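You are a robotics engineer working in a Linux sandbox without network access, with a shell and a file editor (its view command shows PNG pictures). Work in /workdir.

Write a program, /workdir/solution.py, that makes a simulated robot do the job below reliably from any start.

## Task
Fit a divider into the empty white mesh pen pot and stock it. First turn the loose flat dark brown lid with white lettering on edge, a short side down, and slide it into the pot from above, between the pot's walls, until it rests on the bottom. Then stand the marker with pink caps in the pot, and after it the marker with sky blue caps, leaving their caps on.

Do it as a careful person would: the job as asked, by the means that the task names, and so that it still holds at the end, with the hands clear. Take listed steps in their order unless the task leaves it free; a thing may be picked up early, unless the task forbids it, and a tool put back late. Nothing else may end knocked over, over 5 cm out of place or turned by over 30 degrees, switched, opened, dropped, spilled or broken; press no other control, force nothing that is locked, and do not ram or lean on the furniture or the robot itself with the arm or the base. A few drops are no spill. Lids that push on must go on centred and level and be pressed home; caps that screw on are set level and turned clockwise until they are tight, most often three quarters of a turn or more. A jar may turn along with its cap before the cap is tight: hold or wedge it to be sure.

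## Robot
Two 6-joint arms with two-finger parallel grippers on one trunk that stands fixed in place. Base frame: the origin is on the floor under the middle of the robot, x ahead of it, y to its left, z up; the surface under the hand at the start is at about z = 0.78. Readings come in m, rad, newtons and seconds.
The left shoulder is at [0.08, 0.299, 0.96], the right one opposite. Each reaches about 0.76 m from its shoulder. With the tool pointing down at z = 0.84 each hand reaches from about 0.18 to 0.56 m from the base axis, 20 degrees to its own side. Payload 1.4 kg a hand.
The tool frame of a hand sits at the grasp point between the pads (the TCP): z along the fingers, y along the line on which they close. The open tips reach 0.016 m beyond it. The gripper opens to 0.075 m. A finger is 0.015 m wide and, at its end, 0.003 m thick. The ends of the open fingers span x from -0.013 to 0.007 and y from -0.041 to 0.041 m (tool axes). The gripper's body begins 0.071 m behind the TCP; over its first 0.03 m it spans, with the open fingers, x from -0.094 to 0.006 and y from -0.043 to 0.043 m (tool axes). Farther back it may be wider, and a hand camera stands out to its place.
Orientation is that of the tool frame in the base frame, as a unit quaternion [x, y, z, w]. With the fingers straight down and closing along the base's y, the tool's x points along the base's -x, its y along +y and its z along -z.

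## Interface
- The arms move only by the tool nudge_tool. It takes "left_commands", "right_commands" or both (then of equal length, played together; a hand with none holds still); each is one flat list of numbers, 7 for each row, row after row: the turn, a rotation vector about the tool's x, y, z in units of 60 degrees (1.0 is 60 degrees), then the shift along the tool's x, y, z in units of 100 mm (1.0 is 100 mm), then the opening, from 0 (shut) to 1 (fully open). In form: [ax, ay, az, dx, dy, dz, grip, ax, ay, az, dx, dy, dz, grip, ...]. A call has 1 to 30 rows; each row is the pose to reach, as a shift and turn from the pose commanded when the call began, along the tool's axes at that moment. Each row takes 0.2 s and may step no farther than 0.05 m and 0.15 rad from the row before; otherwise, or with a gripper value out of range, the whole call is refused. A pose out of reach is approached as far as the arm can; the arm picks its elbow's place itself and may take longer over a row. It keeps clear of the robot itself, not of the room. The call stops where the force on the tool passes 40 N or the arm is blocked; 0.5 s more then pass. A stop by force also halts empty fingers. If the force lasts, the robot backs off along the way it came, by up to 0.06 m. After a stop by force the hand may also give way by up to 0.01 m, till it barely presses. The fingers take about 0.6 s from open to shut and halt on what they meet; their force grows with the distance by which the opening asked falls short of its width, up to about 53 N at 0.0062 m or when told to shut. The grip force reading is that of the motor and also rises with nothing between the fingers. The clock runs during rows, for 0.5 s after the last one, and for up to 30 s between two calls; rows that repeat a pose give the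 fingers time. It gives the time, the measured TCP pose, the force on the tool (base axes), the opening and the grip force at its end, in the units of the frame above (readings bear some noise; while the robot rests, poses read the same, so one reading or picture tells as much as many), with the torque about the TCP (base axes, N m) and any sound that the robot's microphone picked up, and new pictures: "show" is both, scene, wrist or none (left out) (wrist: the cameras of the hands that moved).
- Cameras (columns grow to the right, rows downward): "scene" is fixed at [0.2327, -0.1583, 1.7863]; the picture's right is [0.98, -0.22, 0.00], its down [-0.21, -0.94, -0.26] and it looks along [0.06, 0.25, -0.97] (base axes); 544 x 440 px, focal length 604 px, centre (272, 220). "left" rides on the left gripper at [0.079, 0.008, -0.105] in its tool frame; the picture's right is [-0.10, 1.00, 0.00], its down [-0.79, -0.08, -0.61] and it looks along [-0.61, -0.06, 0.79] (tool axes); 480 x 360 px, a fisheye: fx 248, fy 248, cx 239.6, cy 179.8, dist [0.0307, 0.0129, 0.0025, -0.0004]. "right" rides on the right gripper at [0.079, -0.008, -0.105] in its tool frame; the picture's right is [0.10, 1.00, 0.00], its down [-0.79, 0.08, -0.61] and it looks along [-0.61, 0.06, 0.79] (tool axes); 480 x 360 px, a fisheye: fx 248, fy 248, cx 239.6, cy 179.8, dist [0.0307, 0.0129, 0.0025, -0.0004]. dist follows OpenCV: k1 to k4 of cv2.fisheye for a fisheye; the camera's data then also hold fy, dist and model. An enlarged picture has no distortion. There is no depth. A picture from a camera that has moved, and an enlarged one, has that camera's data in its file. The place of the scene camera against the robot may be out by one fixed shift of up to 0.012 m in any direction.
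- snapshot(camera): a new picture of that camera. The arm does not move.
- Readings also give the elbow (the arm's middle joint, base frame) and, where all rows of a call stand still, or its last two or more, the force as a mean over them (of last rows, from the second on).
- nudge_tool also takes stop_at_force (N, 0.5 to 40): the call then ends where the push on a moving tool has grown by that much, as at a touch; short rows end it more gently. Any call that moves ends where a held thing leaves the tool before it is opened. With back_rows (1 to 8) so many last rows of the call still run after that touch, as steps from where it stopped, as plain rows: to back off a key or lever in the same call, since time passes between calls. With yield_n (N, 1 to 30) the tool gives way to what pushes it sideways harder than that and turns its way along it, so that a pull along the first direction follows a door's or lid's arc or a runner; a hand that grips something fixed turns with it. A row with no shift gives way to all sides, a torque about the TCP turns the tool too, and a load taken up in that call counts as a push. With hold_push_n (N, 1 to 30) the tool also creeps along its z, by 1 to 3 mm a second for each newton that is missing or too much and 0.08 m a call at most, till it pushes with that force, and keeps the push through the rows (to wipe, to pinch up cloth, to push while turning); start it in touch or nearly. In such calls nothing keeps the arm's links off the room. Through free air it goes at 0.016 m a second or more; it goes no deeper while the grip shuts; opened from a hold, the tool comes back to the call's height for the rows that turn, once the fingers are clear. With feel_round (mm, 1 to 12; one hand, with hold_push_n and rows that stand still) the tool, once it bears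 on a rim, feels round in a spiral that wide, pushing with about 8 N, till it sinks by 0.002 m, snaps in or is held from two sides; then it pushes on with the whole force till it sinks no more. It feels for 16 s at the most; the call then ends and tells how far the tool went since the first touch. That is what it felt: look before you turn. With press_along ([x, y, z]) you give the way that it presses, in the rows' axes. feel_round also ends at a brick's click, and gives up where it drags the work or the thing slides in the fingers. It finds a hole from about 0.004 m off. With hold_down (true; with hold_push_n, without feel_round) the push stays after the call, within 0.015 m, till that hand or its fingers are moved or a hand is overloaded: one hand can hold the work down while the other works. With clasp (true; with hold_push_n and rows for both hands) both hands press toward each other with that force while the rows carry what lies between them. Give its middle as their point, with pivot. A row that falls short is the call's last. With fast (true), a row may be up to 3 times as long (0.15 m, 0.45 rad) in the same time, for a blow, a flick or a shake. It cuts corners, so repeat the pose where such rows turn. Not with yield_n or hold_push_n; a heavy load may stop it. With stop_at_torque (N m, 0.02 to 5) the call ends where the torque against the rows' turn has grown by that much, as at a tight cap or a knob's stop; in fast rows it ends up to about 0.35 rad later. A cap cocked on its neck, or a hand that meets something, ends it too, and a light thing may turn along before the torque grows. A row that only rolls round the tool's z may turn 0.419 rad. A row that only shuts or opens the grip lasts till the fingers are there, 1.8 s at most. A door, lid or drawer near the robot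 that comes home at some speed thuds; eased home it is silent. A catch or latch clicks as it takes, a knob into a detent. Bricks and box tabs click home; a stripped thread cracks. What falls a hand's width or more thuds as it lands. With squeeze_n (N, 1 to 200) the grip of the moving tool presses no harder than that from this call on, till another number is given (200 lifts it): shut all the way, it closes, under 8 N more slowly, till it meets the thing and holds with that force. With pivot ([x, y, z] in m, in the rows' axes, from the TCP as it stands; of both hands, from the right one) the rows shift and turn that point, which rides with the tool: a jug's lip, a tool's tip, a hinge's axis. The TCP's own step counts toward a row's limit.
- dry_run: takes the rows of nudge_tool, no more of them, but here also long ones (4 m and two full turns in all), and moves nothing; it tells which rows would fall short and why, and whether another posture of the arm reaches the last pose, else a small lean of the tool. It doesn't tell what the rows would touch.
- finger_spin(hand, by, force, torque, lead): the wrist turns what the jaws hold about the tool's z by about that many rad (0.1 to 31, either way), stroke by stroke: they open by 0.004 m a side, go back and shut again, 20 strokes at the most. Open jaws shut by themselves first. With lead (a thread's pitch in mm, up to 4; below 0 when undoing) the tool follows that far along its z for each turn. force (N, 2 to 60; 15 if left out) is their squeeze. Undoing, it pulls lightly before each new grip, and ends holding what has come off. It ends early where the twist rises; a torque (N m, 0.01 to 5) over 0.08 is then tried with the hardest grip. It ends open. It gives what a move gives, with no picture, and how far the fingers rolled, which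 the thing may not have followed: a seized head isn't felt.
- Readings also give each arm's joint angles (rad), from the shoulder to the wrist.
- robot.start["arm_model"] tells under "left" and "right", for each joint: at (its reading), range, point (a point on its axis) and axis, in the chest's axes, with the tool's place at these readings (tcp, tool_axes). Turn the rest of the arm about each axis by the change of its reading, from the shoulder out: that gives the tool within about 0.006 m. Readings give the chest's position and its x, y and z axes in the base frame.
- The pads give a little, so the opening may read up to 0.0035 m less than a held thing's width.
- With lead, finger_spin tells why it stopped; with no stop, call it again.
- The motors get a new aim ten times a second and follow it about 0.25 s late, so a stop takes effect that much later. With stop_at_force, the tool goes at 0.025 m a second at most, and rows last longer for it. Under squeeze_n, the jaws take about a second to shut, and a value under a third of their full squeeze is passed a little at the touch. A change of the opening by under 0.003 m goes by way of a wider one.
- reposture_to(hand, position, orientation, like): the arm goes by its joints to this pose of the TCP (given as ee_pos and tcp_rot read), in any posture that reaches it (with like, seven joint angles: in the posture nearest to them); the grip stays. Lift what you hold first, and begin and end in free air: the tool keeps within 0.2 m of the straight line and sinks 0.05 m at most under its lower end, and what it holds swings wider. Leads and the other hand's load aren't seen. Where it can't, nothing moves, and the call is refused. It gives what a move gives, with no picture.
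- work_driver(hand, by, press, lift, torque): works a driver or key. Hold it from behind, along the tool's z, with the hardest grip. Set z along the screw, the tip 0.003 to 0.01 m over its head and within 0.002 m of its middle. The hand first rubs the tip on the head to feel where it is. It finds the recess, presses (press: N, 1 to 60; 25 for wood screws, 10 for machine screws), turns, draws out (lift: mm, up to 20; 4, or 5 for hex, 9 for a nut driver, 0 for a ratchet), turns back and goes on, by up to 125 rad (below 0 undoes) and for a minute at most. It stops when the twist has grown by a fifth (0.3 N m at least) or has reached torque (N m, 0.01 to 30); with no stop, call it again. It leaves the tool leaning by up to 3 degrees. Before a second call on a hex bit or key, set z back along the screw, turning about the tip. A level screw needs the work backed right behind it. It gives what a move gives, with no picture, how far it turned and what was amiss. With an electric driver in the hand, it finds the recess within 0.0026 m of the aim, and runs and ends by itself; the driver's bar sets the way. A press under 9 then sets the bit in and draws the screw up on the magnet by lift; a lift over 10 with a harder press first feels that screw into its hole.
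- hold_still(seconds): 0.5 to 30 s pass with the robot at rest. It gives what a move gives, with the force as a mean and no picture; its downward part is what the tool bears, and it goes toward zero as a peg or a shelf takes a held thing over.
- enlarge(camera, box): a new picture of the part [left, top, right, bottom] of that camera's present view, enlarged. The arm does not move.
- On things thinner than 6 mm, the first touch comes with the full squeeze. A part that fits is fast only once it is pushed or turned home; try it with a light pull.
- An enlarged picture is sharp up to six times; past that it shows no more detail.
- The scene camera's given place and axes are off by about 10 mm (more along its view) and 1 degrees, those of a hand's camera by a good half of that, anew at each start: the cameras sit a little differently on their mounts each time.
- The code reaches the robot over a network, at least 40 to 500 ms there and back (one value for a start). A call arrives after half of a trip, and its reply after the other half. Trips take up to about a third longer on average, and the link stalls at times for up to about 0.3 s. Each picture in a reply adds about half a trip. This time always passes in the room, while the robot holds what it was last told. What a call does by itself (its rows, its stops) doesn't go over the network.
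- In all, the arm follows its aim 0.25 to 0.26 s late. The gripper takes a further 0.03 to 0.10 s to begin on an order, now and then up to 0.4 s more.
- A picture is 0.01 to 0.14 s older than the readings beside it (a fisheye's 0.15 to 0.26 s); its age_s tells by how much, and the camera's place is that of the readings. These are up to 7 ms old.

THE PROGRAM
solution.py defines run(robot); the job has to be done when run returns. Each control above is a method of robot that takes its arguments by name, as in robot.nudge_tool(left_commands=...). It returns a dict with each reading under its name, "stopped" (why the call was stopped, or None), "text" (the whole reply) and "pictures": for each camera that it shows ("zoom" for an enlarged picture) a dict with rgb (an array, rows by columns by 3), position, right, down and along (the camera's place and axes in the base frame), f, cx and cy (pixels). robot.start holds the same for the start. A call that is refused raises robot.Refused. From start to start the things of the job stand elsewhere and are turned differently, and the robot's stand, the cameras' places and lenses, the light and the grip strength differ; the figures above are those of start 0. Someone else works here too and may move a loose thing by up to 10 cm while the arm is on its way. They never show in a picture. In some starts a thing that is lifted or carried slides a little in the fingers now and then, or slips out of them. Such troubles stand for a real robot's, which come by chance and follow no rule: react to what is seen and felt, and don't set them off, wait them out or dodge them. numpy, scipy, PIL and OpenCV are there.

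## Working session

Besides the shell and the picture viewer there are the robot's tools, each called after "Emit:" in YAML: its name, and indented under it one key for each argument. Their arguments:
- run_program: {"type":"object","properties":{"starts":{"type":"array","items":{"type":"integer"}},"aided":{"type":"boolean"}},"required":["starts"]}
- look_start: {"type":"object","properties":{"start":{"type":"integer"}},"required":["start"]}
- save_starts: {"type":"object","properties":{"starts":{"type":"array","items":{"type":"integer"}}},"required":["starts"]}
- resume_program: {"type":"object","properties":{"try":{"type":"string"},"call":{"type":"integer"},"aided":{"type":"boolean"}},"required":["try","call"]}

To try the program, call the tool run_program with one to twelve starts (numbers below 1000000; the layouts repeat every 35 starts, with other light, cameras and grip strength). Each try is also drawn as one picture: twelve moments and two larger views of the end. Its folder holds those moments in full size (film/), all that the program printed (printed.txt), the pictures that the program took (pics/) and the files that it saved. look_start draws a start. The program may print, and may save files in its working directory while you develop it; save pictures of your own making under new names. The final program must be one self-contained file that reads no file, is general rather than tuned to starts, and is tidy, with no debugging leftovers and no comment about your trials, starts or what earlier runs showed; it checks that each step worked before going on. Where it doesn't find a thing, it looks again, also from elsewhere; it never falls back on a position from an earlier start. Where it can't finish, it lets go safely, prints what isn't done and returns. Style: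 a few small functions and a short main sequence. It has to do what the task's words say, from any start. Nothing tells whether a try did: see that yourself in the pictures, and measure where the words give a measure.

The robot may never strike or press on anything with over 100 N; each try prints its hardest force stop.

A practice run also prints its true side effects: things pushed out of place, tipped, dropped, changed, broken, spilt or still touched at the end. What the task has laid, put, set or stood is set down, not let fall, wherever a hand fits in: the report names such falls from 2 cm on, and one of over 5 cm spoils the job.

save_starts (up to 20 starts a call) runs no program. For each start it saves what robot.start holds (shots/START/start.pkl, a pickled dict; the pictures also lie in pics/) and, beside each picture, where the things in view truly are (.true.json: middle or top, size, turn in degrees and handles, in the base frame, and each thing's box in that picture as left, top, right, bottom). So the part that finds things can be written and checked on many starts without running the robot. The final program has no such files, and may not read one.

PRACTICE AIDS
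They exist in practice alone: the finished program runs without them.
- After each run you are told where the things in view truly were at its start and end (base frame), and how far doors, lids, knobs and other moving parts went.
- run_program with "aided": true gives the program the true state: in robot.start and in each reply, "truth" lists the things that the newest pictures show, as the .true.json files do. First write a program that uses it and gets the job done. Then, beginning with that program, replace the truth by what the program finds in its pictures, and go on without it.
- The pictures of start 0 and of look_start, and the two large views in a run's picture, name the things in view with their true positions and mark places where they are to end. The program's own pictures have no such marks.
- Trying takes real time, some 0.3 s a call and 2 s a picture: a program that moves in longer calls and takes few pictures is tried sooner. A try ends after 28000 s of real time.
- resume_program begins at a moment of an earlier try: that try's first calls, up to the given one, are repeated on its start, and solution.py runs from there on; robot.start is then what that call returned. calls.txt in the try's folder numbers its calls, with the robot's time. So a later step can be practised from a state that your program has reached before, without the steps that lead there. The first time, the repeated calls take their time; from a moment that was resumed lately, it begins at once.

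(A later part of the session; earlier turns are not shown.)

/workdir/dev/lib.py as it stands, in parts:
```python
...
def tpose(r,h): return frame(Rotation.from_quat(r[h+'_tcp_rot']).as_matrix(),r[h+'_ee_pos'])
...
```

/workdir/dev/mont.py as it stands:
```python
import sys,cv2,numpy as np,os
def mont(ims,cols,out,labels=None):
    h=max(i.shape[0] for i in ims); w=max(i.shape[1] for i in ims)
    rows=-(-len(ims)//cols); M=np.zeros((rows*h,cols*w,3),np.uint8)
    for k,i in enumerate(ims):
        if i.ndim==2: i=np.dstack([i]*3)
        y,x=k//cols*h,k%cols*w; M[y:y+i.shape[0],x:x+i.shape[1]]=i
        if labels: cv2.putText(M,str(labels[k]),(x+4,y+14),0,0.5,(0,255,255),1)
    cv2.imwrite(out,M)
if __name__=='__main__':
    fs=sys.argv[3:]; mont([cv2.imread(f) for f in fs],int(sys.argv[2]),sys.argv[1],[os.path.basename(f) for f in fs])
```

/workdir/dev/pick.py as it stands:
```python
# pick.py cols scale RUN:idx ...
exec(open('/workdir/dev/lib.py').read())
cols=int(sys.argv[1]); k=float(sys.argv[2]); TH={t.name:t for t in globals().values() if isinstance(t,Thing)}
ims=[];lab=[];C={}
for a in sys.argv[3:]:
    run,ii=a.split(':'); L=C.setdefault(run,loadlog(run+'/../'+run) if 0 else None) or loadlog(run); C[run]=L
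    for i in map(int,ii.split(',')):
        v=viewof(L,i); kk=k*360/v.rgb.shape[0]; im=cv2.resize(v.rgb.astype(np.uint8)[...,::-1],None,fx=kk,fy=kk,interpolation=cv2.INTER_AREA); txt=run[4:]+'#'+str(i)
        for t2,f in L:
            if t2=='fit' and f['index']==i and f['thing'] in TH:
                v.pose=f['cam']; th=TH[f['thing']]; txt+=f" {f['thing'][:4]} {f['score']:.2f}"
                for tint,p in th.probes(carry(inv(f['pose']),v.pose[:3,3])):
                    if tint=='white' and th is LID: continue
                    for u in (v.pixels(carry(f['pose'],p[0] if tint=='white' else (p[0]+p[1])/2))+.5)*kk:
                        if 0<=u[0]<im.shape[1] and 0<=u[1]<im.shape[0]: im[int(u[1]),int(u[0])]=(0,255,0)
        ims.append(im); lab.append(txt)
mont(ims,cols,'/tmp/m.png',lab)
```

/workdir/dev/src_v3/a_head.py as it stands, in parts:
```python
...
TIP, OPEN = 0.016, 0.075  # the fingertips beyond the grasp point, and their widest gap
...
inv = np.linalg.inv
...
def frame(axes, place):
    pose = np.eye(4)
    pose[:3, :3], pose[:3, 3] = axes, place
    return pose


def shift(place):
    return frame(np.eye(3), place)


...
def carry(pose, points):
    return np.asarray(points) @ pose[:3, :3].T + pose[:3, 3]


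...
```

Emit:
run_program:
  starts: [60,63,29,30,31,32,33,34,47]
  aided: true

```text
start 60: the program ran to its end; ended at 556 s after 206 calls; force stops 0; side effects: none; picture: runs/024_start60/film.png
truly, at the start (base frame, m): brown ink pad lid middle [0.4, -0.2, 0.786], turned -90.0 degrees; pen pot top [0.457, -0.063, 0.784], turned -101.0 degrees; pink marker middle [0.37, 0.115, 0.787], turned 0.0 degrees; sky blue marker middle [0.46, 0.135, 0.787], turned 0.0 degrees; pink brush tip cap middle [0.37, 0.162, 0.787], turned 0.0 degrees; pink fine tip cap middle [0.37, 0.038, 0.787], turned 180.0 degrees; pen pot middle [0.457, -0.063, 0.829], turned -101.0 degrees; sky blue brush tip cap middle [0.46, 0.182, 0.787], turned 0.0 degrees; sky blue fine tip cap middle [0.46, 0.058, 0.787], turned 180.0 degrees; dark green fine tip cap middle [0.609, 0.222, 0.787], turned 54.0 degrees; light green marker middle [0.626, -0.096, 0.79], turned 157.0 degrees; white card panel middle [0.598, -0.295, 0.78]; turtle card strip middle [0.642, 0.025, 0.784]; dark green marker middle [0.672, 0.178, 0.787], turned -126.0 degrees; grid paper pad middle [0.646, -0.008, 0.782], turned -92.0 degrees; light green fine tip cap middle [0.692, 0.203, 0.787], turned 61.0 degrees
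truly, at the end (base frame, m): brown ink pad lid middle [0.456, -0.064, 0.831], turned -151.0 degrees; pen pot top [0.458, -0.064, 0.784], turned -102.0 degrees; pink marker middle [0.48, -0.079, 0.874], turned -130.0 degrees; sky blue marker middle [0.455, -0.091, 0.875], turned -133.0 degrees; sky blue brush tip cap middle [0.466, -0.101, 0.919], turned -133.0 degrees; stamp scrubber middle [0.575, 0.44, 0.786], turned -88.0 degrees; pink brush tip cap middle [0.486, -0.097, 0.917], turned -130.0 degrees; green card strip middle [0.59, -0.41, 0.78]; dotted embossing plate middle [0.575, -0.575, 0.783], turned -88.0 degrees
truly, parts that move: spray button slides from 0 (shut) to 6 (open) mm: -0 at the start, -0 to -0 on the way, -0 at the end; square punch lever turns from 0 (shut) to 20 (open) degrees: -0 at the start, -0 to -0 on the way, -0 at the end; square punch ram slides from 0 (shut) to 8 (open) mm: -0 at the start, -0 to -0 on the way, -0 at the end
done

start 63: the program ran to its end; ended at 610 s after 229 calls; force stops 0; side effects: none; picture: runs/024_start63/film.png
truly, at the start (base frame, m): brown ink pad lid middle [0.4, -0.15, 0.786], turned -90.0 degrees; pen pot top [0.464, -0.003, 0.784], turned -160.0 degrees; pink marker middle [0.37, 0.165, 0.787], turned 0.0 degrees; sky blue marker middle [0.46, 0.185, 0.787], turned 0.0 degrees; pink brush tip cap middle [0.37, 0.212, 0.787], turned 0.0 degrees; pink fine tip cap middle [0.37, 0.088, 0.787], turned 180.0 degrees; sky blue fine tip cap middle [0.46, 0.108, 0.787], turned 180.0 degrees; sky blue brush tip cap middle [0.46, 0.232, 0.787], turned 0.0 degrees; pen pot middle [0.464, -0.003, 0.829], turned -160.0 degrees; dotted embossing plate middle [0.575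, -0.525, 0.783], turned -88.0 degrees; green card strip middle [0.59, -0.36, 0.78]; dark green fine tip cap middle [0.609, 0.272, 0.787], turned 54.0 degrees; white card panel middle [0.598, -0.245, 0.78]; turtle card strip middle [0.642, 0.075, 0.784]; grid paper pad middle [0.646, 0.042, 0.782], turned -92.0 degrees; dark green marker middle [0.671, 0.228, 0.787], turned -126.0 degrees
truly, at the end (base frame, m): brown ink pad lid middle [0.469, -0.004, 0.831], turned -144.0 degrees; pen pot top [0.467, -0.007, 0.784], turned -157.0 degrees; pink marker middle [0.494, 0.004, 0.878], turned -127.0 degrees; sky blue marker middle [0.449, -0.014, 0.878], turned -127.0 degrees; dotted embossing plate middle [0.575, -0.525, 0.783], turned -88.0 degrees; stamp scrubber middle [0.575, 0.49, 0.786], turned -88.0 degrees; green card strip middle [0.59, -0.36, 0.78]
truly, parts that move: spray button slides from 0 (shut) to 6 (open) mm: -0 at the start, -0 to -0 on the way, -0 at the end; square punch ram slides from 0 (shut) to 8 (open) mm: -0 at the start, -0 to -0 on the way, -0 at the end
the fingers did not get down round the lid
the lid is not to be seen in the pot
done

start 29: the program ran to its end; ended at 518 s after 198 calls; force stops 0; side effects: none; picture: runs/024_start29/film.png
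truly, at the start (base frame, m): brown ink pad lid middle [0.45, -0.2, 0.786], turned -90.0 degrees; pen pot top [0.466, -0.065, 0.784], turned 17.0 degrees; pink marker middle [0.42, 0.115, 0.787], turned 0.0 degrees; sky blue marker middle [0.51, 0.135, 0.787], turned 0.0 degrees; pink brush tip cap middle [0.42, 0.162, 0.787], turned 0.0 degrees; pink fine tip cap middle [0.42, 0.038, 0.787], turned 180.0 degrees; sky blue brush tip cap middle [0.51, 0.182, 0.787], turned 0.0 degrees; sky blue fine tip cap middle [0.51, 0.058, 0.787], turned 180.0 degrees; pen pot middle [0.466, -0.065, 0.829], turned 17.0 degrees; dark green fine tip cap middle [0.659, 0.222, 0.787], turned 54.0 degrees; dotted embossing plate middle [0.625, -0.575, 0.783], turned -88.0 degrees
truly, at the end (base frame, m): brown ink pad lid middle [0.469, -0.069, 0.831], turned -151.0 degrees; pen pot top [0.469, -0.069, 0.784], turned 17.0 degrees; pink marker middle [0.491, -0.085, 0.874], turned -128.0 degrees; sky blue marker middle [0.465, -0.096, 0.875], turned -136.0 degrees; sky blue brush tip cap middle [0.476, -0.107, 0.919], turned -136.0 degrees; stamp cleaner spray middle [0.63, 0.575, 0.83], turned -90.0 degrees; stamp scrubber middle [0.625, 0.44, 0.786], turned -88.0 degrees; pink brush tip cap middle [0.496, -0.103, 0.917], turned -128.0 degrees; green card strip middle [0.64, -0.41, 0.78]
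truly, parts that move: spray button slides from 0 (shut) to 6 (open) mm: -0 at the start, -0 to -0 on the way, -0 at the end; square punch ram slides from 0 (shut) to 8 (open) mm: -0 at the start, -0 to -0 on the way, -0 at the end; square punch lever turns from 0 (shut) to 20 (open) degrees: -0 at the start, -0 to -0 on the way, -0 at the end
done

start 30: the program ran to its end; ended at 408 s after 145 calls; force stops 0; side effects: none; picture: runs/024_start30/film.png
truly, at the start (base frame, m): brown ink pad lid middle [0.4, -0.15, 0.786], turned -90.0 degrees; pen pot top [0.424, -0.011, 0.784], turned 38.0 degrees; pink marker middle [0.37, 0.165, 0.787], turned 0.0 degrees; sky blue marker middle [0.46, 0.185, 0.787], turned 0.0 degrees; pink brush tip cap middle [0.37, 0.212, 0.787], turned 0.0 degrees; pink fine tip cap middle [0.37, 0.088, 0.787], turned 180.0 degrees; pen pot middle [0.424, -0.011, 0.829], turned 38.0 degrees; sky blue fine tip cap middle [0.46, 0.108, 0.787], turned 180.0 degrees; sky blue brush tip cap middle [0.46, 0.232, 0.787], turned 0.0 degrees; dotted embossing plate middle [0.575, -0.525, 0.783], turned -88.0 degrees; green card strip middle [0.59, -0.36, 0.78]; dark green fine tip cap middle [0.609, 0.272, 0.787], turned 54.0 degrees; turtle card strip middle [0.642, 0.075, 0.784]; white card panel middle [0.598, -0.245, 0.78]; grid paper pad middle [0.646, 0.042, 0.782], turned -92.0 degrees; dark green marker middle [0.671, 0.228, 0.787], turned -126.0 degrees
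truly, at the end (base frame, m): brown ink pad lid middle [0.401, -0.425, 0.814], turned -90.0 degrees; pen pot top [0.424, -0.011, 0.784], turned 38.0 degrees; pink marker middle [0.37, 0.165, 0.787], turned 0.0 degrees; sky blue marker middle [0.46, 0.185, 0.787], turned 0.0 degrees; pencil middle [0.35, 0.65, 0.784], turned -90.0 degrees; pencil middle [0.4, 0.65, 0.784], turned -90.0 degrees; pink brush tip cap middle [0.37, 0.212, 0.787], turned 0.0 degrees; sky blue brush tip cap middle [0.46, 0.232, 0.787], turned 0.0 degrees; stamp scrubber middle [0.575, 0.49, 0.786], turned -88.0 degrees; dotted embossing plate middle [0.575, -0.525, 0.783], turned -88.0 degrees; green card strip middle [0.59, -0.36, 0.78]; white card panel middle [0.598, -0.245, 0.78]
truly, parts that move: spray button slides from 0 (shut) to 6 (open) mm: -0 at the start, -0 to -0 on the way, -0 at the end; square punch ram slides from 0 (shut) to 8 (open) mm: -0 at the start, -0 to -0 on the way, -0 at the end
the lid is not where it was
the lid slipped out of the fingers
the lid is not to be seen in the pot
the lid lies out of reach
the lid is not to be seen in the pot
the lid lies out of reach
the lid is not to be seen in the pot
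the lid lies out of reach
the lid is not to be seen in the pot
the lid lies out of reach
the lid is not to be seen in the pot
the lid lies out of reach
the lid is not to be seen in the pot
the lid lies out of reach
the lid is not to be seen in the pot
not in the pot: lid, pink marker, blue marker

start 31: the program ran to its end; ended at 537 s after 204 calls; force stops 0; side effects: none; picture: runs/024_start31/film.png
truly, at the start (base frame, m): brown ink pad lid middle [0.4, -0.15, 0.786], turned -90.0 degrees; pen pot top [0.416, -0.019, 0.784], turned 106.0 degrees; pink marker middle [0.37, 0.165, 0.787], turned 0.0 degrees; sky blue marker middle [0.46, 0.185, 0.787], turned 0.0 degrees; pen pot middle [0.416, -0.019, 0.829], turned 106.0 degrees; pink brush tip cap middle [0.37, 0.212, 0.787], turned 0.0 degrees; pink fine tip cap middle [0.37, 0.088, 0.787], turned 180.0 degrees; sky blue fine tip cap middle [0.46, 0.108, 0.787], turned 180.0 degrees; sky blue brush tip cap middle [0.46, 0.232, 0.787], turned 0.0 degrees; white card panel middle [0.598, -0.245, 0.78]; light green marker middle [0.626, -0.046, 0.79], turned 157.0 degrees; dark green fine tip cap middle [0.609, 0.272, 0.787], turned 54.0 degrees; grid paper pad middle [0.646, 0.042, 0.782], turned -92.0 degrees; green card strip middle [0.59, -0.36, 0.78]; turtle card strip middle [0.642, 0.075, 0.784]; dark green marker middle [0.671, 0.228, 0.787], turned -126.0 degrees
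truly, at the end (base frame, m): brown ink pad lid middle [0.416, -0.02, 0.831], turned -144.0 degrees; pen pot top [0.417, -0.019, 0.784], turned 105.0 degrees; pink marker middle [0.439, -0.035, 0.874], turned -129.0 degrees; sky blue marker middle [0.413, -0.046, 0.875], turned -141.0 degrees; pencil middle [0.35, 0.65, 0.784], turned -90.0 degrees; pencil middle [0.4, 0.65, 0.784], turned -90.0 degrees; stamp scrubber middle [0.575, 0.49, 0.786], turned -88.0 degrees; dotted embossing plate middle [0.575, -0.525, 0.783], turned -88.0 degrees; sky blue brush tip cap middle [0.425, -0.056, 0.92], turned -141.0 degrees; green card strip middle [0.59, -0.36, 0.78]; pink brush tip cap middle [0.444, -0.053, 0.916], turned -129.0 degrees
truly, parts that move: spray button slides from 0 (shut) to 6 (open) mm: -0 at the start, -0 to -0 on the way, -0 at the end; square punch ram slides from 0 (shut) to 8 (open) mm: -0 at the start, -0 to -0 on the way, -0 at the end
done

start 32: the program ran to its end; ended at 546 s after 202 calls; force stops 0; side effects: none; picture: runs/024_start32/film.png
truly, at the start (base frame, m): brown ink pad lid middle [0.45, -0.1, 0.786], turned -90.0 degrees; pen pot top [0.481, 0.041, 0.784], turned 36.0 degrees; pink marker middle [0.42, 0.215, 0.787], turned 0.0 degrees; sky blue marker middle [0.51, 0.235, 0.787], turned 0.0 degrees; pink fine tip cap middle [0.42, 0.138, 0.787], turned 180.0 degrees; pink brush tip cap middle [0.42, 0.262, 0.787], turned 0.0 degrees; pen pot middle [0.481, 0.041, 0.829], turned 36.0 degrees; sky blue fine tip cap middle [0.51, 0.158, 0.787], turned 180.0 degrees; sky blue brush tip cap middle [0.51, 0.282, 0.787], turned 0.0 degrees; dotted embossing plate middle [0.625, -0.475,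 0.783], turned -88.0 degrees; green card strip middle [0.64, -0.31, 0.78]
truly, at the end (base frame, m): brown ink pad lid middle [0.482, 0.04, 0.831], turned -138.0 degrees; pen pot top [0.485, 0.042, 0.784], turned 34.0 degrees; pink marker middle [0.509, 0.03, 0.872], turned -132.0 degrees; sky blue marker middle [0.487, 0.014, 0.875], turned -125.0 degrees; pencil middle [0.4, 0.7, 0.784], turned -90.0 degrees; pencil middle [0.45, 0.7, 0.784], turned -90.0 degrees; spray button middle [0.63, 0.675, 0.892], slid to -0.0 (shut 0.0, open 0.006); stamp scrubber middle [0.625, 0.54, 0.786], turned -88.0 degrees; dotted embossing plate middle [0.625, -0.475, 0.783], turned -88.0 degrees
truly, parts that move: square punch ram slides from 0 (shut) to 8 (open) mm: -0 at the start, -0 to -0 on the way, -0 at the end; spray button slides from 0 (shut) to 6 (open) mm: -0 at the start, -0 to -0 on the way, -0 at the end
done

start 33: the program ran to its end; ended at 596 s after 202 calls; force stops 0; side effects: none; picture: runs/024_start33/film.png
truly, at the start (base frame, m): brown ink pad lid middle [0.4, -0.2, 0.786], turned -90.0 degrees; pen pot top [0.428, -0.049, 0.784], turned 66.0 degrees; pink marker middle [0.37, 0.115, 0.787], turned 0.0 degrees; sky blue marker middle [0.46, 0.135, 0.787], turned 0.0 degrees; pink brush tip cap middle [0.37, 0.162, 0.787], turned 0.0 degrees; pink fine tip cap middle [0.37, 0.038, 0.787], turned 180.0 degrees; pen pot middle [0.428, -0.049, 0.829], turned 66.0 degrees; sky blue brush tip cap middle [0.46, 0.182, 0.787], turned 0.0 degrees; sky blue fine tip cap middle [0.46, 0.058, 0.787], turned 180.0 degrees; dark green fine tip cap middle [0.609, 0.222, 0.787], turned 54.0 degrees; white card panel middle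 [0.598, -0.295, 0.78]; turtle card strip middle [0.642, 0.025, 0.784]; light green marker middle [0.626, -0.096, 0.79], turned 157.0 degrees; dark green marker middle [0.671, 0.178, 0.787], turned -126.0 degrees; grid paper pad middle [0.646, -0.008, 0.782], turned -92.0 degrees; light green fine tip cap middle [0.692, 0.203, 0.787], turned 61.0 degrees
truly, at the end (base frame, m): brown ink pad lid middle [0.427, -0.051, 0.831], turned -149.0 degrees; pen pot top [0.428, -0.049, 0.784], turned 66.0 degrees; pink marker middle [0.451, -0.066, 0.874], turned -133.0 degrees; sky blue marker middle [0.425, -0.076, 0.875], turned -135.0 degrees; pencil middle [0.35, 0.6, 0.784], turned -90.0 degrees; pencil middle [0.4, 0.6, 0.784], turned -90.0 degrees; sky blue brush tip cap middle [0.436, -0.087, 0.92], turned -135.0 degrees; stamp scrubber middle [0.575, 0.44, 0.786], turned -88.0 degrees; green card strip middle [0.59, -0.41, 0.78]; pink brush tip cap middle [0.456, -0.084, 0.917], turned -133.0 degrees; dotted embossing plate middle [0.575, -0.575, 0.783], turned -88.0 degrees
truly, parts that move: spray button slides from 0 (shut) to 6 (open) mm: -0 at the start, -0 to -0 on the way, -0 at the end
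done

start 34: the program ran to its end; ended at 511 s after 203 calls; force stops 0; side effects: none; picture: runs/024_start34/film.png
truly, at the start (base frame, m): brown ink pad lid middle [0.4, -0.1, 0.786], turned -90.0 degrees; pen pot top [0.438, 0.04, 0.784], turned -110.0 degrees; pink marker middle [0.37, 0.215, 0.787], turned 0.0 degrees; sky blue marker middle [0.46, 0.235, 0.787], turned 0.0 degrees; pink brush tip cap middle [0.37, 0.262, 0.787], turned 0.0 degrees; pink fine tip cap middle [0.37, 0.138, 0.787], turned 180.0 degrees; sky blue brush tip cap middle [0.46, 0.282, 0.787], turned 0.0 degrees; sky blue fine tip cap middle [0.46, 0.158, 0.787], turned 180.0 degrees; pen pot middle [0.438, 0.04, 0.829], turned -110.0 degrees; dotted embossing plate middle [0.575, -0.475, 0.783], turned -88.0 degrees; dark green fine tip cap middle [0.609, 0.322, 0.787], turned 54.0 degrees; green card strip middle [0.59, -0.31, 0.78]; dark green marker middle [0.672, 0.278, 0.787], turned -126.0 degrees; turtle card strip middle [0.642, 0.125, 0.784]; grid paper pad middle [0.646, 0.092, 0.782], turned -92.0 degrees; white card panel middle [0.598, -0.195, 0.78]
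truly, at the end (base frame, m): brown ink pad lid middle [0.44, 0.038, 0.831], turned -137.0 degrees; pen pot top [0.441, 0.038, 0.784], turned -110.0 degrees; pink marker middle [0.467, 0.028, 0.874], turned -131.0 degrees; sky blue marker middle [0.446, 0.011, 0.875], turned -125.0 degrees; dotted embossing plate middle [0.575, -0.475, 0.783], turned -88.0 degrees; stamp scrubber middle [0.575, 0.54, 0.786], turned -88.0 degrees; green card strip middle [0.59, -0.31, 0.78]; dark green fine tip cap middle [0.609, 0.322, 0.787], turned 54.0 degrees
truly, parts that move: spray button slides from 0 (shut) to 6 (open) mm: -0 at the start, -0 to -0 on the way, -0 at the end; square punch ram slides from 0 (shut) to 8 (open) mm: -0 at the start, -0 to -0 on the way, -0 at the end
done

start 47: the program ran to its end; ended at 639 s after 233 calls; force stops 0; side effects: none; picture: runs/024_start47/film.png
truly, at the start (base frame, m): brown ink pad lid middle [0.4, -0.15, 0.786], turned -90.0 degrees; pen pot top [0.42, -0.004, 0.784], turned -136.0 degrees; pink marker middle [0.37, 0.165, 0.787], turned 0.0 degrees; sky blue marker middle [0.46, 0.185, 0.787], turned 0.0 degrees; pen pot middle [0.42, -0.004, 0.829], turned -136.0 degrees; pink brush tip cap middle [0.37, 0.212, 0.787], turned 0.0 degrees; pink fine tip cap middle [0.37, 0.088, 0.787], turned 180.0 degrees; sky blue fine tip cap middle [0.46, 0.108, 0.787], turned 180.0 degrees; sky blue brush tip cap middle [0.46, 0.232, 0.787], turned 0.0 degrees; white card panel middle [0.598, -0.245, 0.78]; light green marker middle [0.626, -0.046, 0.79], turned 157.0 degrees; dark green fine tip cap middle [0.609, 0.272, 0.787], turned 54.0 degrees; grid paper pad middle [0.646, 0.042, 0.782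], turned -92.0 degrees; turtle card strip middle [0.642, 0.075, 0.784]; green card strip middle [0.59, -0.36, 0.78]; dark green marker middle [0.671, 0.228, 0.787], turned -126.0 degrees
truly, at the end (base frame, m): brown ink pad lid middle [0.42, -0.006, 0.831], turned -142.0 degrees; pen pot top [0.422, -0.004, 0.784], turned -134.0 degrees; pink marker middle [0.444, -0.018, 0.872], turned -126.0 degrees; sky blue marker middle [0.419, -0.031, 0.876], turned -137.0 degrees; pencil middle [0.35, 0.65, 0.784], turned -90.0 degrees; pencil middle [0.4, 0.65, 0.784], turned -90.0 degrees; stamp scrubber middle [0.575, 0.49, 0.786], turned -88.0 degrees; green card strip middle [0.59, -0.36, 0.78]; dotted embossing plate middle [0.575, -0.525, 0.783], turned -88.0 degrees; sky blue brush tip cap middle [0.429, -0.041, 0.921], turned -137.0 degrees; pink brush tip cap middle [0.45, -0.039, 0.913], turned -126.0 degrees; white card panel middle [0.598, -0.245, 0.78]
truly, parts that move: spray button slides from 0 (shut) to 6 (open) mm: -0 at the start, -0 to -0 on the way, -0 at the end; square punch ram slides from 0 (shut) to 8 (open) mm: -0 at the start, -0 to -0 on the way, -0 at the end
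the lid slipped out of the fingers
the lid is not to be seen in the pot
done
```

```bash
cd /workdir && sed -n '9,60p' runs/024_start30/dbg.txt | sed 's/ \+/ /g' | grep -v "LAG\|marker" | cut -c1-125; cat > dev/tr.py <<'E'
exec(open('/workdir/dev/lib.py').read())
L=pickle.load(open(f'runs/{sys.argv[1]}/log.pkl','rb')); h=sys.argv[4]; nm=sys.argv[5]
for i in range(int(sys.argv[2]),int(sys.argv[3])):
    t,r=L[i]
    if t=='nudge_tool': print(i,r['time'],len(list(r['args'].values())[0])//7,r[h+'_ee_pos'],r[h+'_finger_gap'],r[h+'_grip_force'],[(x.get('centre'),x.get('tilt')) for x in r.get('truth',[]) if nm in x['name'] and 'cap' not in x['name'] and 'centre' in x])
E
python dev/tr.py 024_start30 45 100 right lid; echo; sed -n '9,34p' runs/024_start63/dbg.txt | sed 's/ \+/ /g' | grep -v "marker" | cut -c1-125
```

```text
== pick_up lid call 18
 look #33 call 22 right True corr [-16.2 -12. 3.4] [2.5 1.2 6. ] tcp [ 358. -238.7 900.7] gap 0.075
 TRUE brown ink pad lid [0.4, -0.15, 0.786] yaw -90.0 tilt 0 [0.78, 0.791]
 TRUE pen pot [0.424, -0.011, 0.829] yaw 38.0 tilt 0 [0.78, 0.878]
 fit lid #33 0.82/0.82 moved [ 0.1 0.1 0. 0. 0. -0.1] at [ 377.4 -158.1 785.7]
 move right t=56.0 calls 1 left [-0.1 -0.4 -0. ] [ 0.2 -0.1 0.1] F [0.0, -0.3, 1.4]
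 look #38 call 24 right True corr [-1.7 -0.2 -0.2] [ 0.1 -0.1 0.1] tcp [ 374.8 -226.7 843.2] gap 0.075
 fit lid #38 0.85/0.85 moved [-0. -0.2 0. 0. 0. -0.2] at [ 377.3 -158.1 785.7]
 move right t=60.0 calls 1 left [-0.4 -1. 0.2] [ 0.1 -0.2 0.1] F [-0.3, -0.5, 2.5]
 look #43 call 26 right True corr [-0.2 0.5 -0.2] [-0. 0. -0.2] tcp [ 375.6 -226.6 806.4] gap 0.075
 fit lid #43 0.87/0.87 moved [ 0. -0.1 0. 0. 0. 0.1] at [ 377.1 -158.1 785.7]
 move right t=63.8 calls 1 left [-1.6 -1.2 -1. ] [ 0.2 -0. 0. ] F [-0.5, -1.2, 0.3]
 move right t=65.1 calls 1 left [-0.9 -0.4 4. ] [-0. 0.1 0. ] F [-2.8, -2.2, 5.1]
 look #50 call 29 right True corr [-0.3 -1.6 -0.4] [ 0.2 -0.4 0.2] tcp [ 375.4 -202.1 799.4] gap 0.075
 fit lid #50 0.88/0.88 moved [-0.1 -0. 0. 0. 0. -0.1] at [ 377.1 -158. 785.7]
== put_in call 30
 look #60 call 34 right True corr [-8.3 -0.9 -7.7] [-4.1 2.2 -1. ] tcp [ 376. -197.2 1005. ] gap 0.0671
 TRUE brown ink pad lid [0.422, -0.163, 0.951] yaw -133.0 tilt 116 [0.905, 0.997]
 fit pot #62 0.48/0.48 moved [-0.7 2.9 0. 0. 0. 0. ] at [402.4 -17.2 878. ]
 look #70 call 40 right True corr [ 0. -30. -43.9] [-1. -4.6 2.1] tcp [391.4 -59.9 973. ] gap 0.0671
 TRUE brown ink pad lid [0.46, 0.009, 0.969] yaw -143.0 tilt 137 [0.931, 1.007]
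 look #72 call 41 left True corr [ 7.9 13.4 -1. ] [0.4 3.1 0.6] tcp [ 331. 166.3 1012.3] gap 0.0751
 fit pot #74 0.62/0.62 moved [0.5 0.6 0. 0. 0. 0. ] at [403.6 -19.5 878. ]
 fit lid #70 0.33/0.33 moved [ -1.2 -1.2 -20.1 -0.8 -0.3 1.5] at [420.3 -36. 931. ]
== TROUBLE in put_in the lid is not where it was
 fit pot #84 0.50/0.50 moved [-0.9 -0.1 0. 0. 0. 0. ] at [403.1 -20.1 878. ]
== put_in call 49
 !! 50 heard: thud
 !! 50 stopped in row 12 (right hand): the held thing left the tool; the commanded pose is now the measured one
== TROUBLE in put_in the lid slipped out of the fingers
== stands_in_pot lid call 50
 fit pot #94 0.50/0.50 moved [-0.9 -0.1 0. 0. 0. 0. ] at [403.1 -20.1 878. ]
 look #101 call 58 right True corr [ 3.3 25.4 42.5] [ 2.6 5.8 -3.6] tcp [ 309.2 -76.3 1056.5] gap 0.0749
 TRUE brown ink pad lid [0.401, -0.425, 0.814] yaw -90.0 tilt 90 [0.78, 0.848]
 fit pot #103 0.47/0.47 moved [-0.8 1.4 0. 0. 0. 0. ] at [402.3 -18.6 878. ]
 divider #94 NONE 0.00
== TROUBLE in stands_in_pot the lid is not to be seen in the pot
 fit pot #109 0.50/0.50 moved [-0.8 -0.1 0. 0. 0. 0. ] at [403.2 -20.1 878. ]
 fit lid #112 0.64/0.64 moved [ 4.8 -3.3 0. 0. 0. 2.9] at [798.7 347.2 785.7]
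== fetch lid call 65
 fit lid #115 0.64/0.64 moved [ 4.8 -3.2 0. 0. 0. 2.8] at [798.8 347.2 785.7]
== TROUBLE in fetch the lid lies out of reach
== stands_in_pot lid call 67
 fit pot #118 0.50/0.50 moved [-0.8 -0.1 0. 0. 0. 0. ] at [403.2 -20.1 878. ]
 look #123 call 72 right True corr [-1.1 0.3 -1.5] [ 0. -0.1 0.2] tcp [ 305.3 -100.1 1012.2] gap 0.0749
 fit pot #125 0.30/0.30 moved [0.1 1.9 0. 0. 0. 0. ] at [403.3 -18.2 878. ]
46 63.8 6 [0.393, -0.1896, 0.7983] 0.075 0.0 [([0.4, -0.15, 0.786], 0)]
48 65.1 2 [0.3937, -0.1888, 0.7968] 0.075 0.1 [([0.4, -0.15, 0.786], 0)]
53 68.5 3 [0.3948, -0.1882, 0.7972] 0.0676 30.6 [([0.401, -0.149, 0.786], 0)]
55 72.7 14 [0.3942, -0.1888, 0.8877] 0.0671 29.6 [([0.399, -0.167, 0.831], 60)]
57 79.6 30 [0.37, -0.1813, 1.0555] 0.0671 30.0 [([0.407, -0.16, 1.005], 117)]
58 85.0 23 [0.4026, -0.1829, 1.01] 0.0671 30.0 [([0.422, -0.163, 0.951], 116)]
64 96.3 30 [0.4161, -0.0511, 1.0723] 0.0671 29.9 [([0.46, -0.026, 1.022], 139)]
65 98.9 9 [0.418, -0.0157, 1.0219] 0.0671 29.6 [([0.46, 0.009, 0.969], 137)]
67 105.8 30 [0.418, -0.0156, 1.0218] 0.0671 29.7 [([0.46, 0.009, 0.969], 137)]
68 108.2 8 [0.418, -0.0156, 1.0218] 0.0671 29.5 [([0.46, 0.009, 0.969], 137)]
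77 123.2 30 [0.4491, -0.2648, 1.0705] 0.0671 29.5 [([0.483, -0.261, 1.01], 116)]
78 129.1 25 [0.3345, -0.4198, 1.1003] 0.0671 29.4 [([0.346, -0.418, 1.036], 93)]
80 135.9 30 [0.3346, -0.42, 1.1006] 0.0671 29.4 [([0.347, -0.419, 1.036], 93)]
81 138.4 8 [0.3346, -0.4201, 1.1006] 0.0671 29.3 [([0.347, -0.419, 1.036], 93)]
86 141.9 8 [0.3356, -0.4201, 1.1013] 0.0671 29.9 [([0.347, -0.419, 1.037], 93)]
88 145.1 29 [0.3875, -0.3448, 1.0864] 0.0434 0.0 [([0.401, -0.435, 0.816], 90)]
89 148.5 13 [0.335, -0.4209, 1.1005] 0.0 39.3 [([0.401, -0.425, 0.814], 90)]
91 150.5 3 [0.3353, -0.4211, 1.1006] 0.0749 0.0 [([0.401, -0.425, 0.814], 90)]
96 154.1 8 [0.3349, -0.4208, 1.1005] 0.0749 0.2 [([0.401, -0.425, 0.814], 90)]
98 160.9 30 [0.339, -0.0686, 1.064] 0.0749 0.1 [([0.401, -0.425, 0.814], 90)]
99 162.3 3 [0.3325, -0.0575, 1.0629] 0.0749 0.0 [([0.401, -0.425, 0.814], 90)]

== pick_up lid call 18
 look #33 call 22 right True corr [-14.1 6.9 2.3] [ 0.9 -1.1 -3.7] tcp [ 371.7 -205.2 899.3] gap 0.0751
 TRUE brown ink pad lid [0.4, -0.15, 0.786] yaw -90.0 tilt 0 [0.78, 0.791]
 TRUE pen pot [0.464, -0.003, 0.829] yaw -160.0 tilt 0 [0.78, 0.878]
 fit lid #33 0.81/0.81 moved [-0.2 -0. 0. 0. 0. -0.1] at [ 387.3 -143.4 785.7]
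 move right t=52.7 calls 1 left [ 1.2 0.1 -0.4] [ 0. -0.2 -0. ] F [0.5, -0.5, 1.7]
 look #38 call 24 right True corr [-0.6 0.5 -1.1] [-0.1 0.4 -0.2] tcp [ 387.4 -210.8 841.9] gap 0.0751
 fit lid #38 0.85/0.85 moved [ 0.2 -0.1 0. 0. 0. -0.1] at [ 387.2 -143.6 785.7]
 move right t=57.4 calls 2 left [1.1 0. 0.6] [-0.2 0. -0. ] F [-2.8, 1.3, 0.8]
 look #45 call 27 right True corr [-0. 0.2 -0.3] [-0. 0.1 0. ] tcp [ 387.7 -211.3 806.6] gap 0.0751
 fit lid #45 0.87/0.87 moved [-0. -0. 0. 0. 0. 0.1] at [ 387.2 -143.6 785.7]
 move right t=61.2 calls 1 left [-2. 1.1 -0.1] [ 0.2 0.2 -0. ] F [-1.9, -0.2, 0.5]
 LAG right [-0.3 1.6 -0.3 -3.3 2.4 0.6]
 move right t=62.3 calls 1 left [-0.2 0.6 4.2] [0.1 0.6 0.1] F [-4.9, -0.5, 4.8]
 look #52 call 30 right True corr [ 0.2 -0.9 0.5] [-0. -0.2 0.2] tcp [ 386.9 -185.9 800.6] gap 0.075
 TRUE brown ink pad lid [0.401, -0.142, 0.786] yaw -92.0 tilt 0 [0.78, 0.791]
 fit lid #52 0.87/0.87 moved [-7.9 0.7 0. 0. 0. -1.6] at [ 388. -135.7 785.7]
== TROUBLE in pick_up the fingers did not get down round the lid
== TROUBLE in fetch the fingers did not get down round the lid
== stands_in_pot lid call 30
 fit pot #61 0.47/0.47 moved [ 0.3 -0.1 0. 0. 0. 0. ] at [452.3 1.9 878. ]
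 look #66 call 39 right True corr [ 3. -3.9 1.5] [ 1. 1.8 -0.3] tcp [ 357.4 -78.8 1012.4] gap 0.0751
 fit pot #68 0.26/0.26 moved [-0.7 1.6 0. 0. 0. 0. ] at [451.6 3.5 878. ]
 divider #61 NONE 0.00
```

```bash
cd /workdir && grep -l "slipped\|left the tool" runs/*/printed.txt runs/*/dbg.txt 2>/dev/null | cut -d/ -f2 | sort -u | tr '\n' ' '; echo; ls runs | grep -v "^0\(0[0-3]\|1[5-9]\)" | sed 's/_start/:/' | tr '\n' ' '; echo; cat dev/slides.py | head -30; python dev/pick.py 3 1.0 024_start30:50,60,70 024_start63:45,52 024_start30:72
```

```text
011_start6 011_start8 011_start9 013_start13 024_start30 024_start47 
004:0 005:0 005:1 005:3 006:0 006:1 006:3 006:8 007:0 007:1 007:3 007:8 008:0 009:0 009:1 009:2 010:1 010:2 011:10 011:11 011:12 011:3 011:4 011:5 011:6 011:7 011:8 011:9 012:4 012:8 012:9 013:13 013:14 013:15 013:16 013:17 013:8 014:14 014:16 014:18 014:19 014:20 014:21 020:22 020:23 020:24 021:25 021:26 021:27 022:25 022:26 022:28 024:29 024:30 024:31 024:32 024:33 024:34 024:47 024:60 024:63 
# true pose of the load against the program's estimate, per look (aided runs)
exec(open('/workdir/dev/lib.py').read())
np.set_printoptions(precision=0,suppress=True,linewidth=200)
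NM={'lid':'brown ink pad lid','pink marker':'pink','blue marker':'sky blue'}
for run in sys.argv[1:]:
    L=pickle.load(open(glob.glob(f'/workdir/runs/{run}/log.pkl')[0],'rb'))
    f0=[r for t,r in L if t=='fit' and r['thing']=='pot'][0]['pose'][:3,3]
    t0=[x for t,r in L if t!='fit' and t!='look' for x in r.get('truth',[]) if x['name']=='pen pot' and 'centre' in x][0]
    off=np.r_[f0[:2]-t0['centre'][:2],0]; last=None; out=''
    for t,r in L:
        if t=='look':
            if r['load']!=last and out: print(run[4:],out); out=''
            if r['load']!=last and r['load']: out=r['load'][:4]+':'; ref=None; prev=None
            last=r['load']
            if not last: continue
            T={x['name']:x for x in L[r['index']][1].get('truth',[]) if 'centre' in x}
            n=NM[last]; gap=L[r['index']][1].get(r['hand']+'_finger_gap',0)
            x=T.get(n) or T.get(n+' marker')
            if not x: out+=' ?'; continue
            est=r['true']@r['held']
            if ref is None: ref=r['held']
            est0=r['true']@ref
            p=carry(inv(est0),np.array(x['centre'])+off)*1000
            tl=np.degrees(np.arcsin(abs(est0[2,0]))); tt=x['tilt'] if last=='lid' else 90-x['tilt']
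            v=np.r_[p,(90-abs(90-tt))-tl]
            if prev is None or abs(v-prev).max()>3.2: out+=f' #{r["index"]}(up{tl:.0f}){v}'.replace('. ',' ').replace('.]',']').replace('  ',' ').replace('[ ','['); prev=v
    if out: print(run[4:],out)
```

View /tmp/m.png

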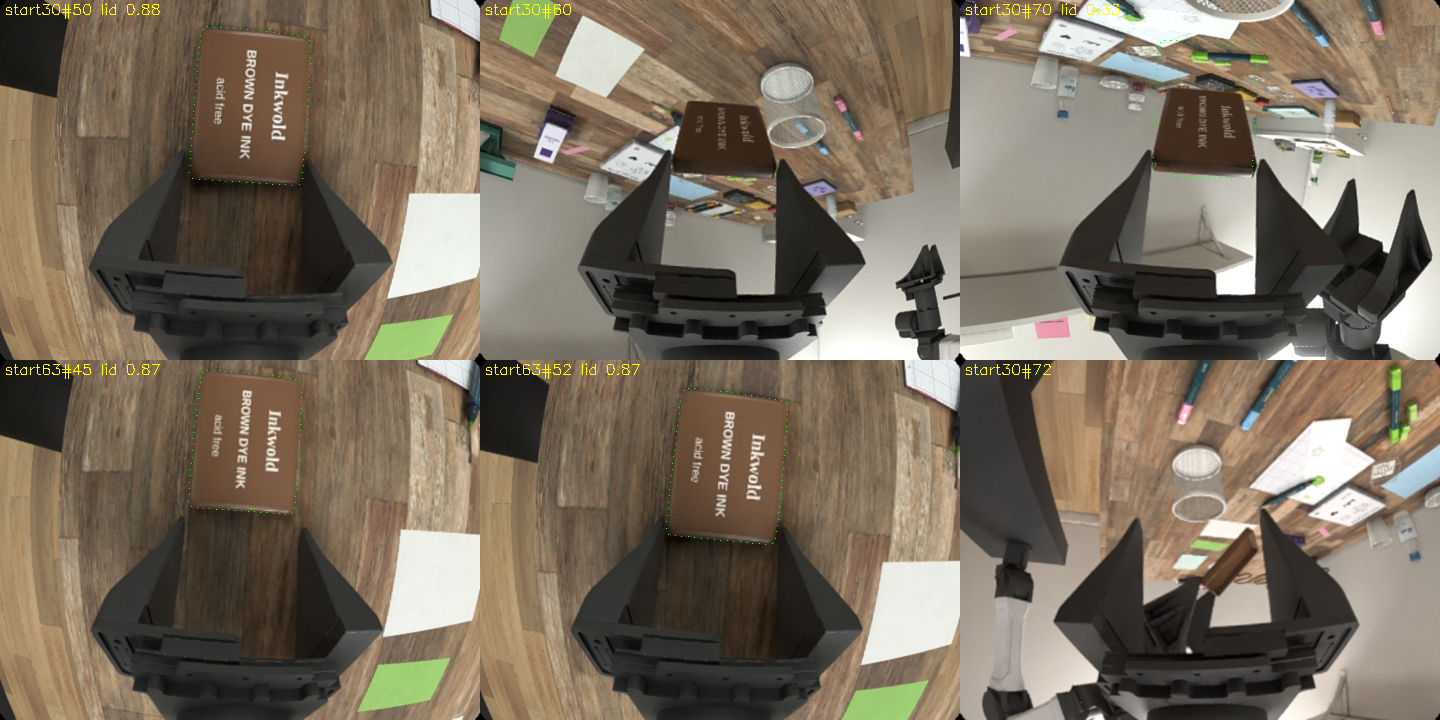

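```bash
cd /workdir && cat > dev/grasps.py <<'E'
exec(open('/workdir/dev/lib.py').read())
rows=[]
for run in sorted(sum([glob.glob(f'runs/{a}*_start*') for a in sys.argv[1:]],[])):
    try: L=pickle.load(open(f'{run}/log.pkl','rb'))
    except Exception: continue
    for i,(t,r) in enumerate(L):
        if t=='look': lk=r
        if t=='fit': ft=r
        if t=='nudge_tool' and 'squeeze_n' in r['args'] and ft['thing']=='lid':
            h=lk['hand']; true=shift((lk['true']-lk['read'])[:3,3])@tpose(r,h)@frame(lk['read'][:3,:3].T@lk['true'][:3,:3],0)
            tip=carry(inv(ft['pose'])@true,[0,0,TIP])*1000; rel=inv(ft['pose'])@true
            nx=[x for t2,x in L[i+1:i+12] if t2=='nudge_tool'][:3]
            f=lambda x:[y['tilt'] for y in x.get('truth',[]) if 'pad lid' in y['name']]
            z0=[y['centre'][2] for y in nx[0].get('truth',[]) if 'pad lid' in y['name']]
            rows.append((47-abs(tip[0]),f"{run[5:]:12s} in {47-abs(tip[0]):4.1f} y {tip[1]:4.1f} z {tip[2]+5.7:4.1f} roll {np.degrees(rel[2,1]):4.1f} yaw {np.degrees(rel[0,1]):4.1f} gap {r[h+'_finger_gap']*1000:.1f}>{nx[0][h+'_finger_gap']*1000:.1f} F {r[h+'_grip_force']:.0f} tilt {f(nx[0])} dz {z0 and round((z0[0]-.786-(nx[0][h+'_ee_pos'][2]-r[h+'_ee_pos'][2]))*1000)} {'SLIP' if any(x['stopped'] for x in nx) else ''}"))
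for r in sorted(rows): print(r[1])
E
python dev/grasps.py 011 012 013 014 02
```

```text
022_start25  in  8.8 y -0.4 z  6.6 roll -0.4 yaw  0.1 gap 67.2>67.2 F 26 tilt [179] dz -1 
024_start47  in 10.1 y -0.7 z  5.6 roll -0.6 yaw  0.1 gap 67.5>67.5 F 27 tilt [0] dz -2 
024_start29  in 10.1 y  3.1 z  4.4 roll  0.5 yaw  0.8 gap 67.4>67.4 F 30 tilt [0] dz -1 
013_start16  in 10.3 y  0.3 z  4.9 roll  0.4 yaw  0.3 gap 67.4>67.4 F 29 tilt [0] dz -1 
014_start19  in 10.6 y -0.1 z  5.1 roll  0.0 yaw  0.7 gap 67.2>67.2 F 30 tilt [0] dz -1 
024_start47  in 10.7 y -1.0 z  5.7 roll -0.3 yaw  0.0 gap 67.6>37.5 F 27 tilt [0] dz -78 SLIP
024_start33  in 10.8 y -0.9 z  4.8 roll -0.1 yaw  0.4 gap 67.6>67.6 F 27 tilt [3] dz -4 
022_start26  in 11.0 y -2.2 z  7.4 roll  0.2 yaw  0.5 gap 67.5>67.5 F 31 tilt [179] dz -1 
021_start27  in 11.0 y  0.9 z  6.3 roll  0.5 yaw  0.2 gap 67.5>67.5 F 28 tilt [0] dz -1 
024_start31  in 11.1 y -0.7 z  5.7 roll -0.4 yaw  0.2 gap 67.3>67.3 F 28 tilt [4] dz -6 
013_start13  in 11.3 y -1.5 z  5.3 roll  0.4 yaw  0.6 gap 67.3>67.3 F 30 tilt [0] dz 0 
024_start30  in 11.4 y -0.1 z  6.0 roll -0.2 yaw  0.1 gap 67.6>67.1 F 31 tilt [60] dz -46 
014_start21  in 11.5 y -1.8 z  7.0 roll -0.1 yaw  0.4 gap 67.4>67.4 F 30 tilt [0] dz -1 
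022_start28  in 11.6 y  2.2 z  5.0 roll -0.5 yaw -0.1 gap 67.7>67.7 F 28 tilt [180] dz 0 
020_start22  in 11.7 y  0.5 z  5.4 roll  0.2 yaw  0.3 gap 67.7>67.7 F 27 tilt [0] dz -1 
020_start23  in 11.9 y  2.5 z  5.0 roll  0.5 yaw  0.4 gap 67.7>67.7 F 26 tilt [1] dz -1 
022_start25  in 12.0 y  1.2 z  4.3 roll  0.0 yaw  0.4 gap 67.8>67.8 F 26 tilt [0] dz -1 
022_start28  in 12.1 y  2.6 z  4.0 roll  0.2 yaw  0.3 gap 67.7>67.7 F 29 tilt [1] dz 0 
024_start34  in 12.1 y  2.4 z  6.0 roll  0.3 yaw  0.4 gap 67.7>67.7 F 30 tilt [1] dz 0 
011_start10  in 12.1 y  0.2 z  5.6 roll -0.0 yaw  0.6 gap 67.9>67.9 F 30 tilt [0] dz 0 
014_start16  in 12.4 y  1.7 z  5.1 roll  0.3 yaw  0.2 gap 67.7>67.7 F 31 tilt [0] dz -2 
011_start6   in 12.5 y -0.2 z  5.3 roll  0.2 yaw -0.1 gap 67.8>67.8 F 27 tilt [1] dz 0 
013_start17  in 12.6 y  1.7 z  3.7 roll  0.3 yaw  0.4 gap 67.6>67.6 F 28 tilt [0] dz 0 
014_start20  in 12.6 y -1.5 z  5.0 roll -0.2 yaw -0.3 gap 67.3>67.3 F 28 tilt [3] dz -3 
014_start18  in 12.6 y  1.6 z  5.3 roll -0.1 yaw  0.0 gap 67.4>67.4 F 31 tilt [0] dz -2 
024_start32  in 12.7 y -0.7 z  7.0 roll -0.5 yaw -0.1 gap 67.1>67.1 F 26 tilt [4] dz -4 
011_start5   in 12.8 y  0.5 z  4.9 roll -0.1 yaw  0.4 gap 67.7>67.7 F 26 tilt [0] dz -1 
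013_start13  in 12.8 y  0.0 z  5.3 roll  0.1 yaw  0.0 gap 67.5>31.6 F 30 tilt [0] dz -92 SLIP
020_start24  in 12.9 y  1.0 z  4.5 roll  0.2 yaw -0.1 gap 67.6>67.6 F 31 tilt [0] dz 0 
011_start7   in 12.9 y -0.3 z  5.7 roll  0.0 yaw -0.0 gap 67.5>67.5 F 27 tilt [0] dz -1 
011_start9   in 13.0 y  0.2 z  6.3 roll -0.0 yaw  0.3 gap 67.4>67.4 F 29 tilt [0] dz -2 SLIP
011_start12  in 13.1 y  1.2 z  5.6 roll  0.3 yaw -0.1 gap 68.1>68.1 F 27 tilt [0] dz -2 
013_start8   in 13.1 y  1.4 z  6.8 roll  0.0 yaw  0.5 gap 67.5>67.5 F 29 tilt [0] dz -1 
011_start9   in 13.1 y -0.7 z  6.4 roll -0.1 yaw  0.1 gap 67.7>67.7 F 29 tilt [1] dz -2 
013_start15  in 13.1 y -1.2 z  4.9 roll -0.1 yaw -0.2 gap 67.8>67.8 F 30 tilt [0] dz -1 
024_start63  in 13.2 y  2.4 z  7.4 roll  0.6 yaw  0.1 gap 67.9>67.9 F 29 tilt [1] dz 0 
011_start11  in 13.2 y -1.3 z  4.5 roll -0.4 yaw  0.0 gap 67.5>67.5 F 30 tilt [0] dz -1 
021_start25  in 13.3 y  0.5 z  4.6 roll  0.1 yaw  0.3 gap 67.7>67.7 F 27 tilt [0] dz -1 
012_start9   in 13.4 y -0.2 z  6.2 roll -0.2 yaw  0.1 gap 67.2>67.2 F 27 tilt [1] dz -2 
011_start8   in 13.5 y -0.4 z  6.5 roll -0.1 yaw  0.2 gap 67.4>67.4 F 28 tilt [1] dz -1 
011_start6   in 13.5 y -0.5 z  5.5 roll  0.3 yaw  0.0 gap 67.8>67.8 F 27 tilt [0] dz -1 SLIP
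011_start4   in 13.7 y  0.1 z  4.2 roll  0.1 yaw -0.1 gap 67.5>67.5 F 29 tilt [1] dz 0 
013_start14  in 13.8 y -0.1 z  6.2 roll -0.0 yaw -0.0 gap 67.6>67.6 F 27 tilt [0] dz -1 
012_start8   in 13.8 y -0.2 z  6.7 roll -0.0 yaw -0.2 gap 67.3>67.3 F 29 tilt [0] dz -1 
022_start28  in 13.8 y -1.4 z  5.6 roll  0.8 yaw  0.1 gap 67.5>67.5 F 30 tilt [180] dz -1 
011_start3   in 13.9 y -1.3 z  4.5 roll  0.0 yaw  0.1 gap 67.7>67.7 F 28 tilt [0] dz -1 
024_start60  in 13.9 y -1.8 z  4.4 roll -0.1 yaw -0.3 gap 67.6>67.6 F 28 tilt [1] dz -1 
014_start14  in 14.0 y -0.1 z  6.1 roll  0.1 yaw  0.3 gap 67.5>67.5 F 27 tilt [1] dz 0 
011_start9   in 14.3 y  0.3 z  6.2 roll -0.1 yaw -0.0 gap 67.4>38.4 F 27 tilt [0] dz -23 SLIP
022_start25  in 14.4 y  1.4 z  7.7 roll  0.4 yaw  0.1 gap 67.7>67.7 F 26 tilt [180] dz 0 
021_start26  in 14.6 y -1.7 z  4.8 roll -0.0 yaw  0.2 gap 67.5>67.5 F 27 tilt [0] dz 0 
012_start4   in 14.7 y  1.2 z  5.1 roll  0.2 yaw  0.5 gap 67.6>67.6 F 28 tilt [1] dz -1 
022_start26  in 14.8 y  0.5 z  5.0 roll -0.2 yaw  0.4 gap 67.6>67.6 F 31 tilt [0] dz 1 
```

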